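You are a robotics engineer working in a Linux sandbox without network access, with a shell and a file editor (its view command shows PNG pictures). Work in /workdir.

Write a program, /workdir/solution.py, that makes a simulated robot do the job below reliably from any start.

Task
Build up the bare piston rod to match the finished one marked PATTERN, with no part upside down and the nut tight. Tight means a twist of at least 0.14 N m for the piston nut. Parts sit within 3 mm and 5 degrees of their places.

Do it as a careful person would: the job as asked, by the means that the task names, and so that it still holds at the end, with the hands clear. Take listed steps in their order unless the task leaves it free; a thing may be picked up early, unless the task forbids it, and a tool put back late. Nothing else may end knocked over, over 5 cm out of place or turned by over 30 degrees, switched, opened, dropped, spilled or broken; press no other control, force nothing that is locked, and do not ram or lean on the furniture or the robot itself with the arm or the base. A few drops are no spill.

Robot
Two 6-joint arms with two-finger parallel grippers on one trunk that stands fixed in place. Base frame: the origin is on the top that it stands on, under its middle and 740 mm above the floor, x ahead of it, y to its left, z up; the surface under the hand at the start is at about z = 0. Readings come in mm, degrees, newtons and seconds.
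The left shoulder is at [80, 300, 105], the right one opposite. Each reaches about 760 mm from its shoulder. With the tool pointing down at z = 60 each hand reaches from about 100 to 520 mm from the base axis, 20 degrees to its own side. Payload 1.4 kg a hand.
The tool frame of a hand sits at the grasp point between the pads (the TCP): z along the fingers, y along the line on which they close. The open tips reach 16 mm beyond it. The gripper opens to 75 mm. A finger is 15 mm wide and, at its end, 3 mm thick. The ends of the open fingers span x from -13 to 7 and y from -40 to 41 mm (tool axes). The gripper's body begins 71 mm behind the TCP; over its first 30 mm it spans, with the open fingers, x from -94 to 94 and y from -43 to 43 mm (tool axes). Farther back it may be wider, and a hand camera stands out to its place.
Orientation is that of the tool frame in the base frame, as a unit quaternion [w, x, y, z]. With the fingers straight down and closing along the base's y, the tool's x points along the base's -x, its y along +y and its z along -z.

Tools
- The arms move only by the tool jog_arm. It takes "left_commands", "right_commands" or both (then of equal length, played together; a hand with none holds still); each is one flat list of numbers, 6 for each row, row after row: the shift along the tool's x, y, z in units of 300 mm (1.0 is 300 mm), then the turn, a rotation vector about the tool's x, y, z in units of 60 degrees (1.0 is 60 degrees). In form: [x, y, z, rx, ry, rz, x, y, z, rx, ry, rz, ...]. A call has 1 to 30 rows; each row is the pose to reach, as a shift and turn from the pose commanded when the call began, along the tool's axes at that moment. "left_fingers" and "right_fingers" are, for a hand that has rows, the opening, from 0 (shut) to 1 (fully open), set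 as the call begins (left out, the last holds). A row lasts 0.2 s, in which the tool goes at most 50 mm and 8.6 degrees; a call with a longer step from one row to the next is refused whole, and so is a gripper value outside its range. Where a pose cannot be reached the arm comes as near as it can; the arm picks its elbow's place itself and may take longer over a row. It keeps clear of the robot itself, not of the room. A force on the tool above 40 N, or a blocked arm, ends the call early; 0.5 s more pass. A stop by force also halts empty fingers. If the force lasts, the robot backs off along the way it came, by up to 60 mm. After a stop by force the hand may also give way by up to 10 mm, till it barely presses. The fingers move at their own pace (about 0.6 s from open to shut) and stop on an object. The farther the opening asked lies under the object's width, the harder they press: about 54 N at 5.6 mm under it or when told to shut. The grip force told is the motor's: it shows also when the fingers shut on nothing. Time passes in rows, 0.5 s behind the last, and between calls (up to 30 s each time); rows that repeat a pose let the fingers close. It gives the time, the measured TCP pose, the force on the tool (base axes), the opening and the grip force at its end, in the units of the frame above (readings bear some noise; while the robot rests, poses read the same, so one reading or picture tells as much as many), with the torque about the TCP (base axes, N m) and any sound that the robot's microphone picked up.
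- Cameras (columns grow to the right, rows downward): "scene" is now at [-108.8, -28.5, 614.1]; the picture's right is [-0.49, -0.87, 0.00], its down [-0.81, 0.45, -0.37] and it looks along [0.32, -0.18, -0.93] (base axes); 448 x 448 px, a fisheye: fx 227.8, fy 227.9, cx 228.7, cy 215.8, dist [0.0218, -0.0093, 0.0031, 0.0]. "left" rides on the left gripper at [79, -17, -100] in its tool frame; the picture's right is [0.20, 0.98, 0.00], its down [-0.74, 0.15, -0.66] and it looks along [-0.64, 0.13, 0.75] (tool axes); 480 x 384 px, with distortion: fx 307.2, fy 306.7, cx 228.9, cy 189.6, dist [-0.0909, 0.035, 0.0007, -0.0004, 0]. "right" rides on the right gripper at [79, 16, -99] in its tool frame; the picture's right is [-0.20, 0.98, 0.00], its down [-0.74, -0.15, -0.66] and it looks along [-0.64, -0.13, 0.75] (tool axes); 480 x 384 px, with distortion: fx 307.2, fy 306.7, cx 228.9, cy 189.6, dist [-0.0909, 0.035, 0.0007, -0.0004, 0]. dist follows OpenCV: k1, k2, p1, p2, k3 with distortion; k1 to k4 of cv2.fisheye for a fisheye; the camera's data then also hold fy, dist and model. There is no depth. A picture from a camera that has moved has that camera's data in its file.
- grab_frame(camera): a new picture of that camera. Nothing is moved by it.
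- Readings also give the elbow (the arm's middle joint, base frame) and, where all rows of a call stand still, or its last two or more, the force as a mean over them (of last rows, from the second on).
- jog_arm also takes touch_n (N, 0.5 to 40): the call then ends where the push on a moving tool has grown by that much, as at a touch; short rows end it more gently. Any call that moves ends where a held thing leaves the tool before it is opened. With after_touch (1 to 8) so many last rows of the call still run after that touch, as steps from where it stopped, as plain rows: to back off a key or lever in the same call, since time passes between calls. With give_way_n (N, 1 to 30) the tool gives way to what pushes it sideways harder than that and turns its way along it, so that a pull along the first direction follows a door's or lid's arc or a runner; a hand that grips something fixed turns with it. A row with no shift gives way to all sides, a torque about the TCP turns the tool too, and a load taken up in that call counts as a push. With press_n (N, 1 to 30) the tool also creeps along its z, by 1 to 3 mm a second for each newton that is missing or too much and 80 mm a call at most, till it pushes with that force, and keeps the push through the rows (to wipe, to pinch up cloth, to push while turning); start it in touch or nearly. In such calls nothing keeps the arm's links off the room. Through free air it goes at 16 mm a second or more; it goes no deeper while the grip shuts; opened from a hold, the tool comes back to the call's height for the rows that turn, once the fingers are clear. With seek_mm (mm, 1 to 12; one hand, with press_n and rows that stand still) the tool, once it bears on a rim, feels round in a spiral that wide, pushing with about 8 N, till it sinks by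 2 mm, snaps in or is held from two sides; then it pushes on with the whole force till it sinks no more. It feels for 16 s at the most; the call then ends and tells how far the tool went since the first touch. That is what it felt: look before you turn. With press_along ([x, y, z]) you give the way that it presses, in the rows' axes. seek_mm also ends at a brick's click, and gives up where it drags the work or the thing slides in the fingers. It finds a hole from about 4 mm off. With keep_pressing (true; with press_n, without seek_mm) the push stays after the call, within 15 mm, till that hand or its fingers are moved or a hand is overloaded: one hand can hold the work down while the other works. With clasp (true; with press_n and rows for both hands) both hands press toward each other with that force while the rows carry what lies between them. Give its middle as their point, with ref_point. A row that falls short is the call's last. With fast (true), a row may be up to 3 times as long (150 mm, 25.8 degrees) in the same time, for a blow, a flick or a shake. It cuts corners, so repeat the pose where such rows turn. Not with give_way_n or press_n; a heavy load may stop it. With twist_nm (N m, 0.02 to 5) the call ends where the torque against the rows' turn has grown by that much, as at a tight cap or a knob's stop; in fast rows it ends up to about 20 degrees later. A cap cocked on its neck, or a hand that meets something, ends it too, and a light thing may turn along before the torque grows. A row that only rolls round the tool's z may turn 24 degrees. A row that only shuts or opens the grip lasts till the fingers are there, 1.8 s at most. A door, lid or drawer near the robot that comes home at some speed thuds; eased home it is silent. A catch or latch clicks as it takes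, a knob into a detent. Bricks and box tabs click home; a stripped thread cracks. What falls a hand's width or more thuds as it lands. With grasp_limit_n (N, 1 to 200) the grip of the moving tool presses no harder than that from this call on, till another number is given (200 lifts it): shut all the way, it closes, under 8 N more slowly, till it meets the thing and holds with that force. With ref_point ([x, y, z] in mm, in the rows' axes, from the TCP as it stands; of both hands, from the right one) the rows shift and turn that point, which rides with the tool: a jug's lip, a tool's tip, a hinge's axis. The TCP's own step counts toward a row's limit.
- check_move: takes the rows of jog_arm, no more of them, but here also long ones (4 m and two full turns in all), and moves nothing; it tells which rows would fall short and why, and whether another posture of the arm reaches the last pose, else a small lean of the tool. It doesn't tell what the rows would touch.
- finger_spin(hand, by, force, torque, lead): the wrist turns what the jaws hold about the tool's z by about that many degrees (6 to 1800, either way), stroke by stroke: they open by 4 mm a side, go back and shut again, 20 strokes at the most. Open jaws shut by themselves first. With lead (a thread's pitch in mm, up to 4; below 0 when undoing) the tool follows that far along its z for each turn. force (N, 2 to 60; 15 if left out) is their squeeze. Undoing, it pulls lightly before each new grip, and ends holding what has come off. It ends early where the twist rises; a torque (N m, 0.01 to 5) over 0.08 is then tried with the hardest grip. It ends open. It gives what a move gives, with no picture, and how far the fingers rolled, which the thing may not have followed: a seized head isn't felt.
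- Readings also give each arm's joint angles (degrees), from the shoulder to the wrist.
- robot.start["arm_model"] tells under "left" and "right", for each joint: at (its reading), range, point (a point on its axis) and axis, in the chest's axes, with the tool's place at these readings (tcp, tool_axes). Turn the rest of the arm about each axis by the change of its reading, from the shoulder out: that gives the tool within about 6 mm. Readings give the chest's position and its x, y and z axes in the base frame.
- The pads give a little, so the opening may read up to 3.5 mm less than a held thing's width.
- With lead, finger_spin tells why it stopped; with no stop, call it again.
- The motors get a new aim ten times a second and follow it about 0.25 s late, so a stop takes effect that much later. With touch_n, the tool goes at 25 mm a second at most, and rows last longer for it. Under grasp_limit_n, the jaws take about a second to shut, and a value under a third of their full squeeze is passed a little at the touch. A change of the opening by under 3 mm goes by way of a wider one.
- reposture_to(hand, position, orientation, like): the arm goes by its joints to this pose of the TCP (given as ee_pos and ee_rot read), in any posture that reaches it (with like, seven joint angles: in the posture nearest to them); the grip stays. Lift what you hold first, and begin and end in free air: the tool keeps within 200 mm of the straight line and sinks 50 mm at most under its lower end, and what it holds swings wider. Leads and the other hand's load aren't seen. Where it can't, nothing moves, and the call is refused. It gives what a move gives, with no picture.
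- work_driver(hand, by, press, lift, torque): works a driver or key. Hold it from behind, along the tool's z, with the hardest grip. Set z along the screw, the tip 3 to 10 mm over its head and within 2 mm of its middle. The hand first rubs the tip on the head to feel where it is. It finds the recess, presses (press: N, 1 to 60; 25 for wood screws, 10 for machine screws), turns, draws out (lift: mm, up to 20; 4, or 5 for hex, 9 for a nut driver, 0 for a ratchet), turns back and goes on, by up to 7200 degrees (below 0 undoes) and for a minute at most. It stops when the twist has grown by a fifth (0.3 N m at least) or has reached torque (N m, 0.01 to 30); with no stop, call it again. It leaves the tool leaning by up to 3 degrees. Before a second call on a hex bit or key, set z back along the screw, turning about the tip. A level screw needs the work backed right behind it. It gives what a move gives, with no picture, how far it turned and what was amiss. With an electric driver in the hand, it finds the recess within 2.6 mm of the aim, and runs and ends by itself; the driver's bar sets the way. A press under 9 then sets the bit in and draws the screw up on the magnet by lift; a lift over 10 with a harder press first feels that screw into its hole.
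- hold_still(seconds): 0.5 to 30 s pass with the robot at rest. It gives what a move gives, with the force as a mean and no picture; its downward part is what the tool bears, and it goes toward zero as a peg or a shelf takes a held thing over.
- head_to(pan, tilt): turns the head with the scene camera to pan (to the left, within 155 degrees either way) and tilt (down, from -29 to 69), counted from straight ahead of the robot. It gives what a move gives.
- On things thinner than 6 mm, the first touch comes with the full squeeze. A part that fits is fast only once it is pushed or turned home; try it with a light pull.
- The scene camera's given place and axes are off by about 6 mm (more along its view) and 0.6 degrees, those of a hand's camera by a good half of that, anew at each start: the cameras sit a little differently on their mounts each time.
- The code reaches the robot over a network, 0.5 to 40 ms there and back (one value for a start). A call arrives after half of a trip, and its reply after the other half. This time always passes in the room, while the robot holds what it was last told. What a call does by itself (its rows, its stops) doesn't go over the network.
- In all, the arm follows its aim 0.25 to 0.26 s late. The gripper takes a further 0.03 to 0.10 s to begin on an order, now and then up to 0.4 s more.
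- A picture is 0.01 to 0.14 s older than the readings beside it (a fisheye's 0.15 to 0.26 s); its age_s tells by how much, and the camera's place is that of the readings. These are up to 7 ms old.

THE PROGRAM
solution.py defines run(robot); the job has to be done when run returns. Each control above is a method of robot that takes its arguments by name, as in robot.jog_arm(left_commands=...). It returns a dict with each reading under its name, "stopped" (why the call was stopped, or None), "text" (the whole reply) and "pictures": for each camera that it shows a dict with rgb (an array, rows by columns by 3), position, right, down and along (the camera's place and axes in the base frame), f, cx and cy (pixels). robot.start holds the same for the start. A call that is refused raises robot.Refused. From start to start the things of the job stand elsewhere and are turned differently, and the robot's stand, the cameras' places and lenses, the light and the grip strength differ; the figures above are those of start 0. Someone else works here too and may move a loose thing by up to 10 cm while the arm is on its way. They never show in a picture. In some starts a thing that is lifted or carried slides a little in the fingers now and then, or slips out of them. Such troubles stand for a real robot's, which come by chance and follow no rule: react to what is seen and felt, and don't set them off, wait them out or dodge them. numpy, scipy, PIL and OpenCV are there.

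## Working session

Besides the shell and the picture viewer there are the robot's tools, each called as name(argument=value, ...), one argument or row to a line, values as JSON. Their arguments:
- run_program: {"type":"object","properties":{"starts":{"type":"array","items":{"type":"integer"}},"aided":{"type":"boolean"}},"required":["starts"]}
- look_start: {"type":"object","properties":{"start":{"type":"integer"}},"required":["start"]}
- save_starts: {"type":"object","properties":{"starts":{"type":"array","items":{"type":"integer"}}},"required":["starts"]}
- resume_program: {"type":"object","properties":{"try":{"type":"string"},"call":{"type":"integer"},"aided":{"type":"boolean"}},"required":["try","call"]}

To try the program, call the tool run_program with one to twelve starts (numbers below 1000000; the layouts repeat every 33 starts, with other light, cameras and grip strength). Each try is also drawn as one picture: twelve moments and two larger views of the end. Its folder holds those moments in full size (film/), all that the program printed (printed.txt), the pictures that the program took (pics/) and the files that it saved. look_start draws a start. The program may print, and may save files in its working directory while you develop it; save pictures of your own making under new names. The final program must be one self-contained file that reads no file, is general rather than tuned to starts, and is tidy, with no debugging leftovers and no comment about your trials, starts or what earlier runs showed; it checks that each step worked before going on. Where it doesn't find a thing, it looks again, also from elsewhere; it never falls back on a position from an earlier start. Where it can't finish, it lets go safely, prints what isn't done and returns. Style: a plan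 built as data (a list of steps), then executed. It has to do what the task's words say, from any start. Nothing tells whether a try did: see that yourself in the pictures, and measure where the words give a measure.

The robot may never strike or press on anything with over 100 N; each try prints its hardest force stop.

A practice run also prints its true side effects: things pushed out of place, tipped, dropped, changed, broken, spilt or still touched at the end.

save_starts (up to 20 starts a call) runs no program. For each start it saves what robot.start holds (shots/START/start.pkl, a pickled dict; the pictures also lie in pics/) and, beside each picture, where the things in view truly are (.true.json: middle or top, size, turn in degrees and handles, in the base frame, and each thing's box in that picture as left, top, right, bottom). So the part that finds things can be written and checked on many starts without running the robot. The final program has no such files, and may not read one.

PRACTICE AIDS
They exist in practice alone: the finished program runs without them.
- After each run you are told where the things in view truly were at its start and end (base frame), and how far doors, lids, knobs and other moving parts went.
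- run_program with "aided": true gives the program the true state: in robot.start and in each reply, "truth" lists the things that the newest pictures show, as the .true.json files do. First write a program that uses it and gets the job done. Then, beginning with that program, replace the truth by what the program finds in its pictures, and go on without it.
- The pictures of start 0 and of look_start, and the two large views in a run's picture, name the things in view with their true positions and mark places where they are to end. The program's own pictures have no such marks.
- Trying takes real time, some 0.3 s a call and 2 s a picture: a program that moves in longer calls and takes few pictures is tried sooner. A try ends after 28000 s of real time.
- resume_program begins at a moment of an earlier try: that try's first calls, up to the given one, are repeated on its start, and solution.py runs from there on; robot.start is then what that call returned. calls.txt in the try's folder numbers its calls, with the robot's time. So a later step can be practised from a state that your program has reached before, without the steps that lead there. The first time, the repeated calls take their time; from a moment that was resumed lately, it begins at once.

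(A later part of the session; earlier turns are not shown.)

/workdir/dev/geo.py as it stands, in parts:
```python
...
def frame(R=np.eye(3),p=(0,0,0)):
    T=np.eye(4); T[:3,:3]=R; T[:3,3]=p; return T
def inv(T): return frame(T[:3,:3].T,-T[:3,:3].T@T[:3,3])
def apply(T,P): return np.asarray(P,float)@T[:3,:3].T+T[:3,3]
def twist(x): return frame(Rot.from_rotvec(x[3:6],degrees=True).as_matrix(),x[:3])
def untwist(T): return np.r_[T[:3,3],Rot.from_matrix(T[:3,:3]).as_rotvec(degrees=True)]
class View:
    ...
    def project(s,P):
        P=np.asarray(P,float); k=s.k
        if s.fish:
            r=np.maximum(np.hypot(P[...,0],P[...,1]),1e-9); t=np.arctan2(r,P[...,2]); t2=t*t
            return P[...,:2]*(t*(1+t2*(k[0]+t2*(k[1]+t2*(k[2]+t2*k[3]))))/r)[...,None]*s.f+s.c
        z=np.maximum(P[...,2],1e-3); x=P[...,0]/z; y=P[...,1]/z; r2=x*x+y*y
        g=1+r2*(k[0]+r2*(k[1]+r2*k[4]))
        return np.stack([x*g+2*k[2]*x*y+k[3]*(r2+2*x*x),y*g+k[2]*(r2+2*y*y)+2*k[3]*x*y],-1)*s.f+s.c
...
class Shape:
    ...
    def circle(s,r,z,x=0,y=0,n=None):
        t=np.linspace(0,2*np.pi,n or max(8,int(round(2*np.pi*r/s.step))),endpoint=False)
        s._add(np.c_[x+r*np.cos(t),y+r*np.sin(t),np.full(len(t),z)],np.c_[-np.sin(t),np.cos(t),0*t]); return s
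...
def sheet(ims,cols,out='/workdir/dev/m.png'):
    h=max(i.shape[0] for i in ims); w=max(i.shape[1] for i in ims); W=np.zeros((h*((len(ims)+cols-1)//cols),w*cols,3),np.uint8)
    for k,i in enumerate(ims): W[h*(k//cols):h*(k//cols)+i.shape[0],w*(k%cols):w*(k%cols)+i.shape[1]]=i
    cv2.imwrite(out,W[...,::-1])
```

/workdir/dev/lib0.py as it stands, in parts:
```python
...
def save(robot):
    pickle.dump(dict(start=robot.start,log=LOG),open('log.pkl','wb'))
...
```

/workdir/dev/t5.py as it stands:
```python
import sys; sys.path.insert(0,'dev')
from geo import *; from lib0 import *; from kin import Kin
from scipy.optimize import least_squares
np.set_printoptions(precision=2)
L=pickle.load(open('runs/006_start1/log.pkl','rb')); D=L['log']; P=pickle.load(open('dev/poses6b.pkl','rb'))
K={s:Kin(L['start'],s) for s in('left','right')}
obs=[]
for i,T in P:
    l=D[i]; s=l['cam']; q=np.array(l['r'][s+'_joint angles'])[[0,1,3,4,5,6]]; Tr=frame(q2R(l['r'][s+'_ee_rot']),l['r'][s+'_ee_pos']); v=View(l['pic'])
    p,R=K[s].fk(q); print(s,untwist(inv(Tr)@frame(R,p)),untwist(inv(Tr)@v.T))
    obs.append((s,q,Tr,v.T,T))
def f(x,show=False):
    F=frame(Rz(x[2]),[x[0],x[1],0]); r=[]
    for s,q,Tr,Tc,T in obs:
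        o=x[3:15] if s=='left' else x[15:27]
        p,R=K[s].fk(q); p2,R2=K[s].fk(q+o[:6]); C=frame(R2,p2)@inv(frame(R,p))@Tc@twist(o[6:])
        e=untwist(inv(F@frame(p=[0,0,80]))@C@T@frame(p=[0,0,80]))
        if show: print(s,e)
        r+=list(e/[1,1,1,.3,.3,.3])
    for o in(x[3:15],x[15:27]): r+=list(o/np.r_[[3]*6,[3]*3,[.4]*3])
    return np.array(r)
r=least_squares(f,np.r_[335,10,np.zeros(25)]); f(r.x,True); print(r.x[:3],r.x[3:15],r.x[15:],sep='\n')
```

View /workdir/dev/m.png

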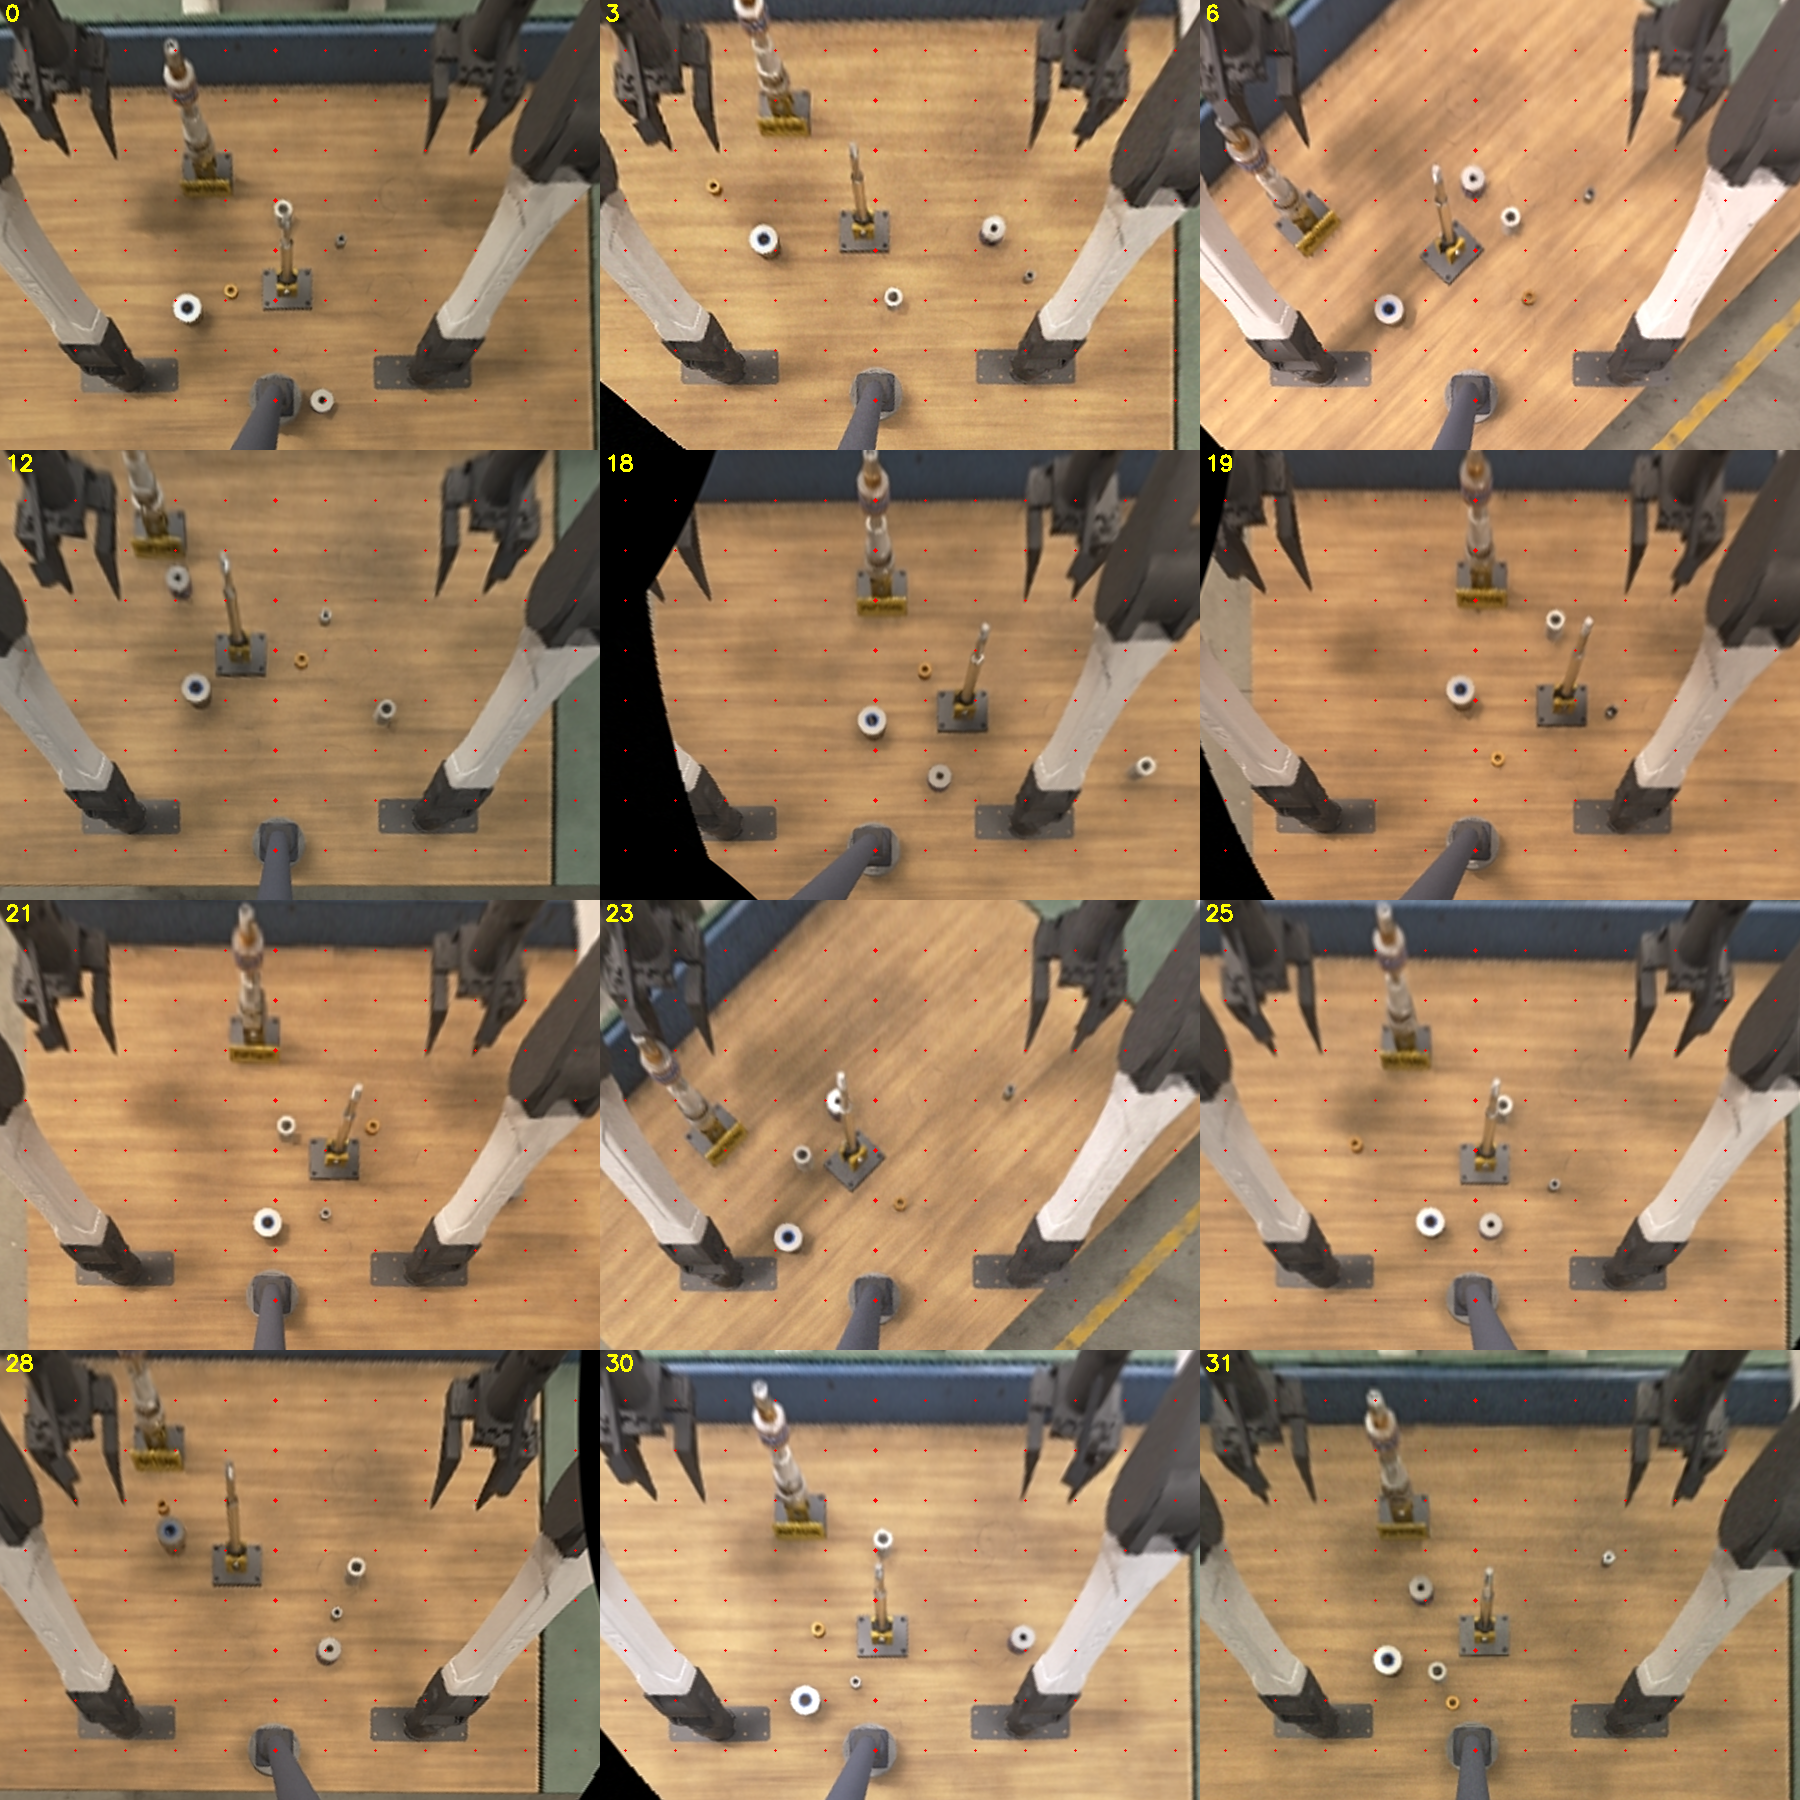

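```bash
cd /workdir; python3 -c "
from PIL import Image
W=Image.new('RGB',(1500,1000))
for i,(s,b) in enumerate([(6,(0,150,160,310)),(23,(0,90,160,250))]):
    W.paste(Image.open(f'shots/{s}/pics/000_scene.png').crop(b).resize((500,500),Image.LANCZOS),(0,500*i))
    W.paste(Image.open(f'shots/{s}/pics/000_left.png'),(510,500*i))
    W.paste(Image.open(f'shots/{s}/pics/000_right.png'),(1000,500*i))
W.save('dev/z.png')"; python3 -c "
import pickle
for s in (6,23): print(pickle.load(open(f'shots/{s}/start.pkl','rb'))['text'].split('\n')[:8])"
```

```text
['clock: 0.0', 'left_ee_pos: [399.0, 298.6, 121.9]', 'left_ee_rot: [0.003, -0.002, 1.0, -0.001]', 'left_force: [-0.4, -0.6, -1.0]', 'left_torque: [0.0, 0.0, 0.04]', 'left_finger_gap: 75.0', 'left_grasp_force: 0.0', 'left_joint angles: [0.1, 24.6, 0.0, 75.2, 79.9, 89.9, 0.3]']
['clock: 0.0', 'left_ee_pos: [398.6, 298.5, 135.4]', 'left_ee_rot: [0.001, -0.002, 1.0, -0.001]', 'left_force: [-0.7, -0.4, -0.6]', 'left_torque: [0.0, 0.04, 0.06]', 'left_finger_gap: 74.9', 'left_grasp_force: 0.1', 'left_joint angles: [0.2, 25.1, 0.0, 71.5, 83.3, 89.9, 0.3]']
```

View /workdir/dev/z.png

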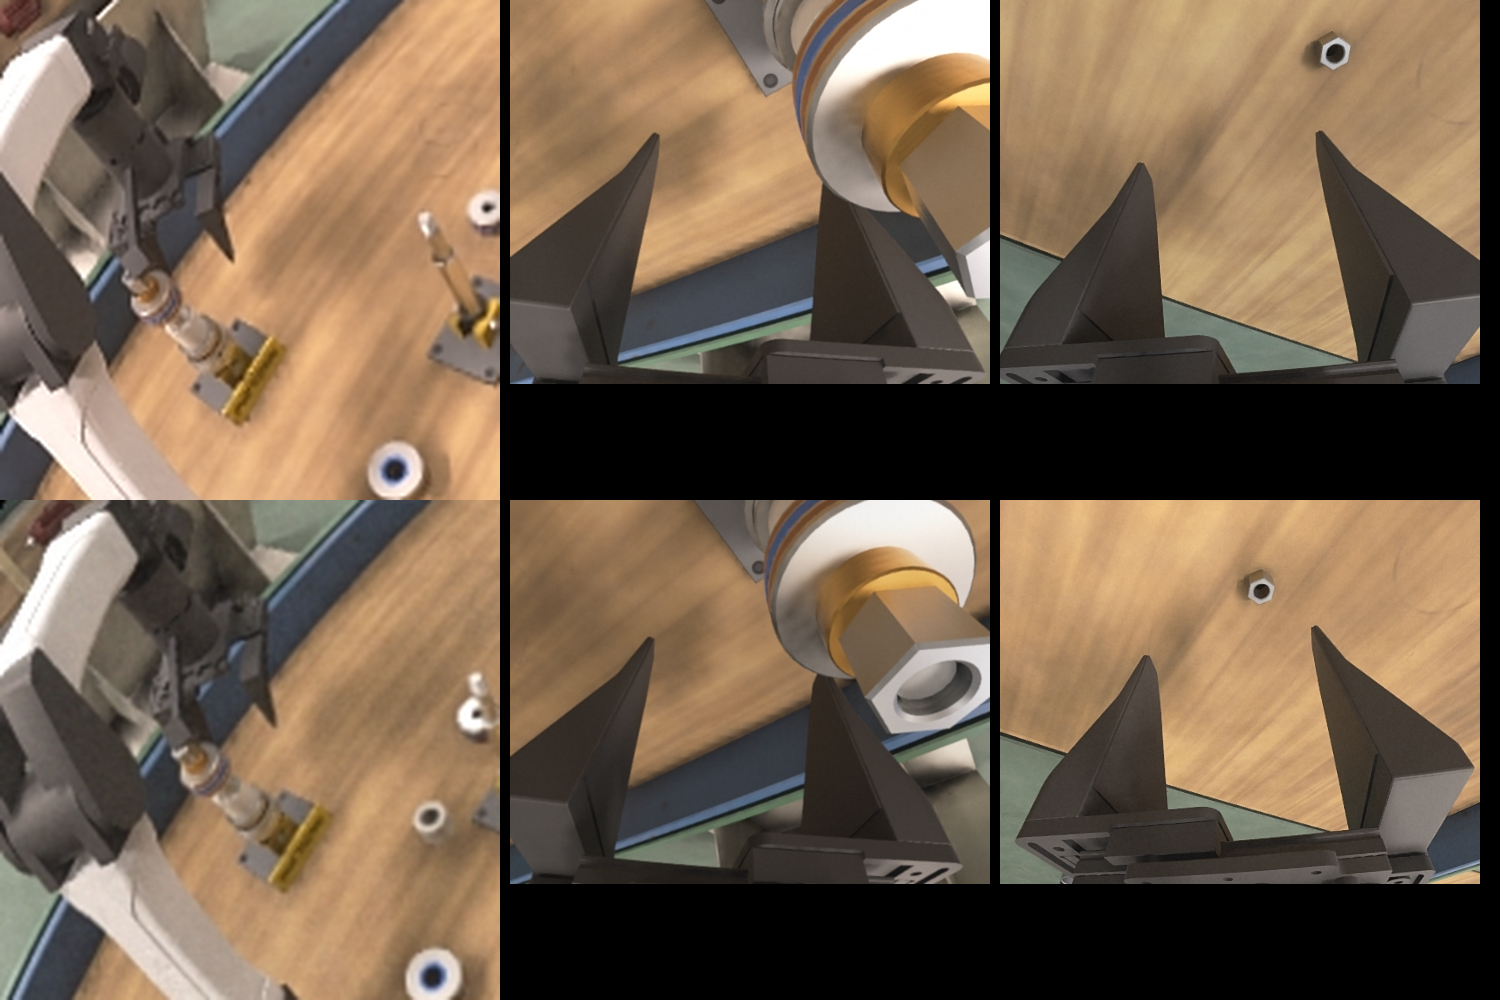

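```bash
cd /workdir
cat > dev/t7.py <<'EOF'
import io,contextlib
with contextlib.redirect_stdout(io.StringIO()): exec(open('dev/t5.py').read())
def true(s,l):
    o=r.x[3:15] if s=='left' else r.x[15:27]
    q=np.array(l['r'][s+'_joint angles'])[[0,1,3,4,5,6]]; p2,R2=K[s].fk(q+o[:6]); p,R=K[s].fk(q)
    return frame(R2,p2),frame(R2,p2)@inv(frame(R,p)),o
ims=[]
for i,plane,val in((33,'xz',0),(7,'xz',0),(34,'yz',0)):
    l=D[i]; c=l['cam']; h='left' if c=='right' else 'right'; v=View(l['pic'])
    _,C,o=true(c,l); Tc=C@v.T@twist(o[6:]); Th=true(h,l)[0]
    print(untwist(inv(Th)@Tc))
    A,Z=np.meshgrid(np.arange(-130,130,.4),np.arange(-300,40,.4))
    P=np.dstack([A,0*A+val,Z]) if plane=='xz' else np.dstack([0*A+val,A,Z])
    uv=v.project(apply(inv(Tc)@Th,P)).astype(np.float32); im=cv2.remap(v.rgb,uv[...,0],uv[...,1],cv2.INTER_CUBIC)
    im=(255*(im/255.)**.6).astype(np.uint8)
    for a in range(-120,130,20):
        for z in range(-280,40,20): cv2.circle(im,(int((a+130)/.4),int((z+300)/.4)),3 if a==0 or z%100==0 else 1,(255,0,0),-1)
    ims.append(im)
sheet(ims,3)
EOF
python3 dev/t7.py
```

```text
[  33.54 -373.51  -73.81  -80.61   32.02   46.76]
[ 131.52  589.75  -52.56    2.92 -104.92  123.52]
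[-252.77  -96.65  273.15  -98.44  102.34  -20.44]
```

View /workdir/dev/m.png

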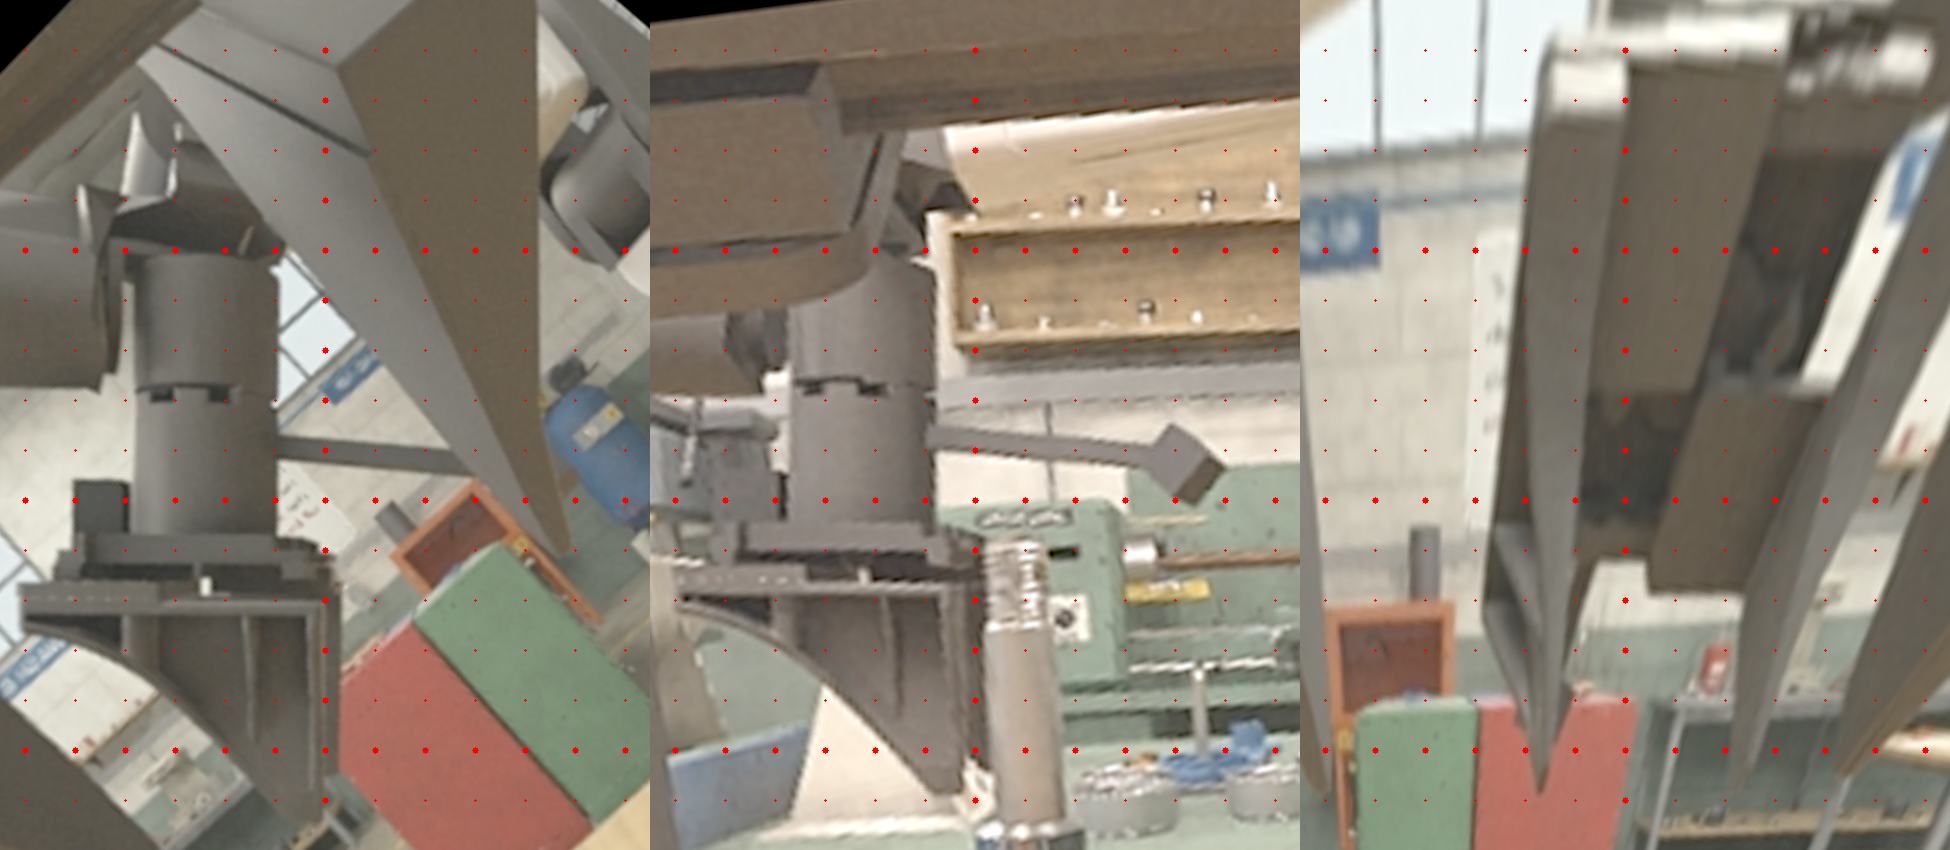

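```bash
cd /workdir
mkdir -p src; cat > src/p1_geometry.py <<'EOF'
"""Build up the bare piston rod to match the one marked PATTERN.

Lengths are in mm and angles in degrees. A pose is a 4 x 4 matrix in the base
frame. The arms' readings are some degrees off, so each arm is first calibrated
on the rod's stand, and all poses here are true ones unless they are named read.
"""
import itertools
from dataclasses import dataclass, field

import cv2
import numpy as np
from scipy.optimize import least_squares
from scipy.sparse.csgraph import dijkstra
from scipy.spatial.transform import Rotation

UP = np.array([0.0, 0.0, 1.0])
SIDES = ("left", "right")


class Trouble(Exception):
    """A step did not work out; it may be tried again."""


# ------------------------------------------------------------------ geometry

def unit(v):
    v = np.asarray(v, float)
    return v / np.maximum(np.linalg.norm(v, axis=-1, keepdims=True), 1e-12)


def angle(a, b):
    return float(np.degrees(np.arccos(np.clip(unit(a) @ unit(b), -1, 1))))


def wrap(a, period=360.0):
    return (a + period / 2) % period - period / 2


def shift(x=0.0, y=0.0, z=0.0):
    """Translations; the arguments may be arrays."""
    x, y, z = np.broadcast_arrays(x, y, z)
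    T = np.tile(np.eye(4), x.shape + (1, 1))
    T[..., 0, 3], T[..., 1, 3], T[..., 2, 3] = x, y, z
    return T


def turn(axis, degrees):
    """Rotations about "x", "y" or "z"; the angle may be an array."""
    a = np.radians(np.asarray(degrees, float))
    i, j = {"x": (1, 2), "y": (2, 0), "z": (0, 1)}[axis]
    T = np.tile(np.eye(4), a.shape + (1, 1))
    T[..., i, i] = T[..., j, j] = np.cos(a)
    T[..., j, i], T[..., i, j] = np.sin(a), -np.sin(a)
    return T


def inv(T):
    return np.linalg.inv(T)


def apply(T, points):
    return np.asarray(points, float) @ T[:3, :3].T + T[:3, 3]


def to_pose(x):
    """The pose of a shift and a rotation vector."""
    T = shift(*x[:3])
    T[:3, :3] = Rotation.from_rotvec(x[3:6], degrees=True).as_matrix()
    return T


def to_vector(T):
    return np.concatenate([T[..., :3, 3], Rotation.from_matrix(T[..., :3, :3]).as_rotvec(degrees=True)], -1)


def swing(a, b):
    """The least rotation that takes direction a to direction b."""
    return to_pose(np.r_[0, 0, 0, unit(np.cross(a, b) + 1e-9 * np.cross(a, [0.6, 0.8, 0])) * angle(a, b)])


def heading(T):
    return float(np.degrees(np.arctan2(T[1, 0], T[0, 0])))


def aim(azimuth, pitch):
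    """A hand that closes level and points `pitch` ahead of straight down, its camera underneath."""
    return turn("z", azimuth) @ turn("y", 180.0 - np.asarray(pitch))


def line_of(a, b, step=8.0):
    """Poses on the straight way from a to b, without a."""
    x = to_vector(inv(a) @ b)
    n = max(1, int(np.ceil(max(np.linalg.norm(x[:3]), 2 * np.linalg.norm(x[3:])) / step)))
    return np.array([a @ to_pose(x * (k + 1) / n) for k in range(n)])


EOF
cat > dev/t8.py <<'EOF'
import pickle,glob
exec(open('src/p1_geometry.py').read())
np.set_printoptions(precision=2,suppress=True)
L=pickle.load(open('runs/006_start1/log.pkl','rb'))
def fk(q,s,p):
    T=shift(60+p[6],300*s+s*p[7],105+p[8])@turn('z',-s*q[0])@shift(x=20)@turn('y',q[1])@shift(z=p[0])@turn('y',q[2]-p[5])@shift(z=p[1])@turn('y',q[3]+p[5])@shift(z=p[2])@turn('x',-s*(q[4]-90))@turn('z',-s*q[5])@shift(p[3],0,p[4])
    return T
obs=[]
for l in L['log']:
    for side,s in(('left',1),('right',-1)):
        r=l['r']; q=r[side+'_ee_rot']; T=shift(*r[side+'_ee_pos']); T[:3,:3]=Rotation.from_quat(q[1:]+q[:1]).as_matrix()
        obs.append((np.array(r[side+'_joint angles'])[[0,1,3,4,5,6]],s,T))
def f(p): return np.concatenate([to_vector(inv(T)@fk(q,s,p)) for q,s,T in obs])
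r=least_squares(f,[264,252.2,74,44,166.4,13.77,0,0,0]); print(r.x,r.fun.reshape(-1,6).std(0),r.fun.reshape(-1,6).mean(0))
print(f([264,252.2,74,44,166.4,13.77,0,0,0]).reshape(-1,6).std(0),f([264,252.2,74,44,166.4,13.77,0,0,0]).reshape(-1,6).mean(0))
EOF
python3 dev/t8.py
```

```text
[263.93 251.76  74.54  43.83 165.91  13.66   0.1   -0.21   0.68] [0.2  0.18 0.14 0.05 0.08 0.05] [ 0.   -0.01 -0.    0.02 -0.03 -0.01]
[0.23 0.24 0.15 0.05 0.08 0.05] [-0.   -0.    0.07  0.02 -0.03 -0.01]
```

```bash
cd /workdir; cat > src/p3_arm.py <<'EOF'
# ---------------------------------------------------------------- kinematics

UPPER_ARM, FOREARM, WRIST, ELBOW_BEND = 264.0, 252.2, 74.0, 13.77
WRIST_TO_TCP = (44.0, 0.0, 166.4)
FINGER_TIP = 16.0
FULL_OPENING = 75.0


def link_frames(sign, q):
    """Upper arm, forearm, wrist and tool for joint angles (..., 6); sign is 1 on the left."""
    q = np.moveaxis(np.asarray(q, float), -1, 0)
    upper = shift(60, 300 * sign, 105) @ turn("z", -sign * q[0]) @ shift(x=20) @ turn("y", q[1])
    fore = upper @ shift(z=UPPER_ARM) @ turn("y", q[2] - ELBOW_BEND)
    wrist = fore @ shift(z=FOREARM) @ turn("y", q[3] + ELBOW_BEND) @ shift(z=WRIST)
    tool = wrist @ turn("x", -sign * (q[4] - 90)) @ turn("z", -sign * q[5]) @ shift(*WRIST_TO_TCP)
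    return upper, fore, wrist, tool


def joint_angles(sign, T):
    """The inverse of link_frames' tool pose; NaN where it is too far."""
    w = T[..., :3, 3] - T[..., :3, :3] @ WRIST_TO_TCP - [60, 300 * sign, 105]
    base = np.arctan2(w[..., 1], w[..., 0])
    R = turn("z", -np.degrees(base)) @ T
    lean = (np.arctan2(R[..., 0, 2], R[..., 2, 2]) + 0.8) % (2 * np.pi) - 0.8
    out = np.hypot(w[..., 0], w[..., 1]) - 20 - WRIST * np.sin(lean)
    high = w[..., 2] - WRIST * np.cos(lean)
    cos = (out ** 2 + high ** 2 - UPPER_ARM ** 2 - FOREARM ** 2) / (2 * UPPER_ARM * FOREARM)
    bend = np.arccos(np.where(np.abs(cos) < 0.96, cos, np.nan))
    shoulder = np.arctan2(out, high) - np.arctan2(FOREARM * np.sin(bend), UPPER_ARM + FOREARM * np.cos(bend))
    q = np.stack([-sign * base, shoulder, bend, lean - shoulder - bend,
                  sign * np.arcsin(np.clip(R[..., 1, 2], -1, 1)), -sign * np.arctan2(R[..., 1, 0], R[..., 1, 1])], -1)
    return np.degrees(q) + [0, 0, ELBOW_BEND, -ELBOW_BEND, 90, 0]


def hand_balls(sign, gap):
    """Balls (x, y, z, radius) that cover a hand, in its tool frame."""
    finger = [(0, 1, 12, 4), (-2, 2, 4, 6), (-6, 3, -6, 9), (-5, 5, -22, 11), (-22, 4, -20, 10), (-6, 9, -42, 13),
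              (-26, 8, -40, 12), (-44, 7, -40, 11), (-64, 8, -52, 11)]
    balls = [(x, s * (gap / 2 + y), z, r) for x, y, z, r in finger for s in (-1, 1)]
    balls += [(x, y, -71, 15) for x in (-7, -27, -47, -67, -87) for y in (-44, -22, 0, 22, 44)]
    balls += [(-44, 0, z, 32) for z in (-105, -140, -175)] + [(-90, 0, -97, 16)]
    balls += [(x, -sign * x / 5, -124 + x / 10, 9) for x in (0, 20, 40, 60)] + [(83, -17 * sign, -111, 21)]
    return np.array(balls, float)


def arm_balls(sign, q, gap, load=()):
    """Centres (..., n, 3) and radii of the balls on an arm; the upper arm's come first."""
    upper = [(0, 0, z, 40) for z in (50, 100, 150, 200)] + [(0, 0, UPPER_ARM, 58)]
    fore = [(-45, 0, z, 34) for z in (60, 110, 160)] + [(-20, 0, 210, 34), (0, 0, FOREARM, 42)]
    wrist = [(-70, 0, 0, 38), (-30, 0, -35, 36)]
    hand = np.vstack([hand_balls(sign, gap), np.reshape(load, (-1, 4))])
    groups = [np.array(g, float) for g in (upper, fore, wrist, hand)]
    centres = [g[:, :3] @ np.swapaxes(T[..., :3, :3], -1, -2) + T[..., None, :3, 3]
               for g, T in zip(groups, link_frames(sign, q))]
    return np.concatenate(centres, -2), np.concatenate([g[:, 3] for g in groups])


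EOF
cat > dev/t9.py <<'EOF'
import pickle,glob,sys
sys.path.insert(0,'dev')
from geo import View,draw,sheet
exec(open('src/p1_geometry.py').read()); exec(open('src/p3_arm.py').read())
np.set_printoptions(precision=2,suppress=True)
q=np.random.uniform([-60,-40,40,-80,20,-110],[60,60,160,80,160,110],(5,6))
for s in(1,-1): print(np.abs(joint_angles(s,link_frames(s,q)[3])-q).max(1))
L=pickle.load(open('runs/006_start1/log.pkl','rb'))['log']
ims=[]
for i in (33,35):
    l=L[i]; v=View(l['pic']); im=cv2.resize(v.rgb,None,fx=2,fy=2,interpolation=cv2.INTER_CUBIC)
    for side,s in(('left',1),('right',-1)):
        if side==l['cam']: continue
        C,r=arm_balls(s,np.array(l['r'][side+'_joint angles'])[[0,1,3,4,5,6]],75)
        P=apply(inv(v.T),C); uv=v.project(P)
        for (a,b),rr,p in zip(uv,r,P): cv2.circle(im,(int(2*a),int(2*b)),int(2*v.f[0]*rr/np.linalg.norm(p)),(255,0,0),1)
    ims.append(im)
sheet(ims,2)
EOF
python3 dev/t9.py
```

```text
[0. 0. 0. 0. 0.]
[0. 0. 0. 0. 0.]
```

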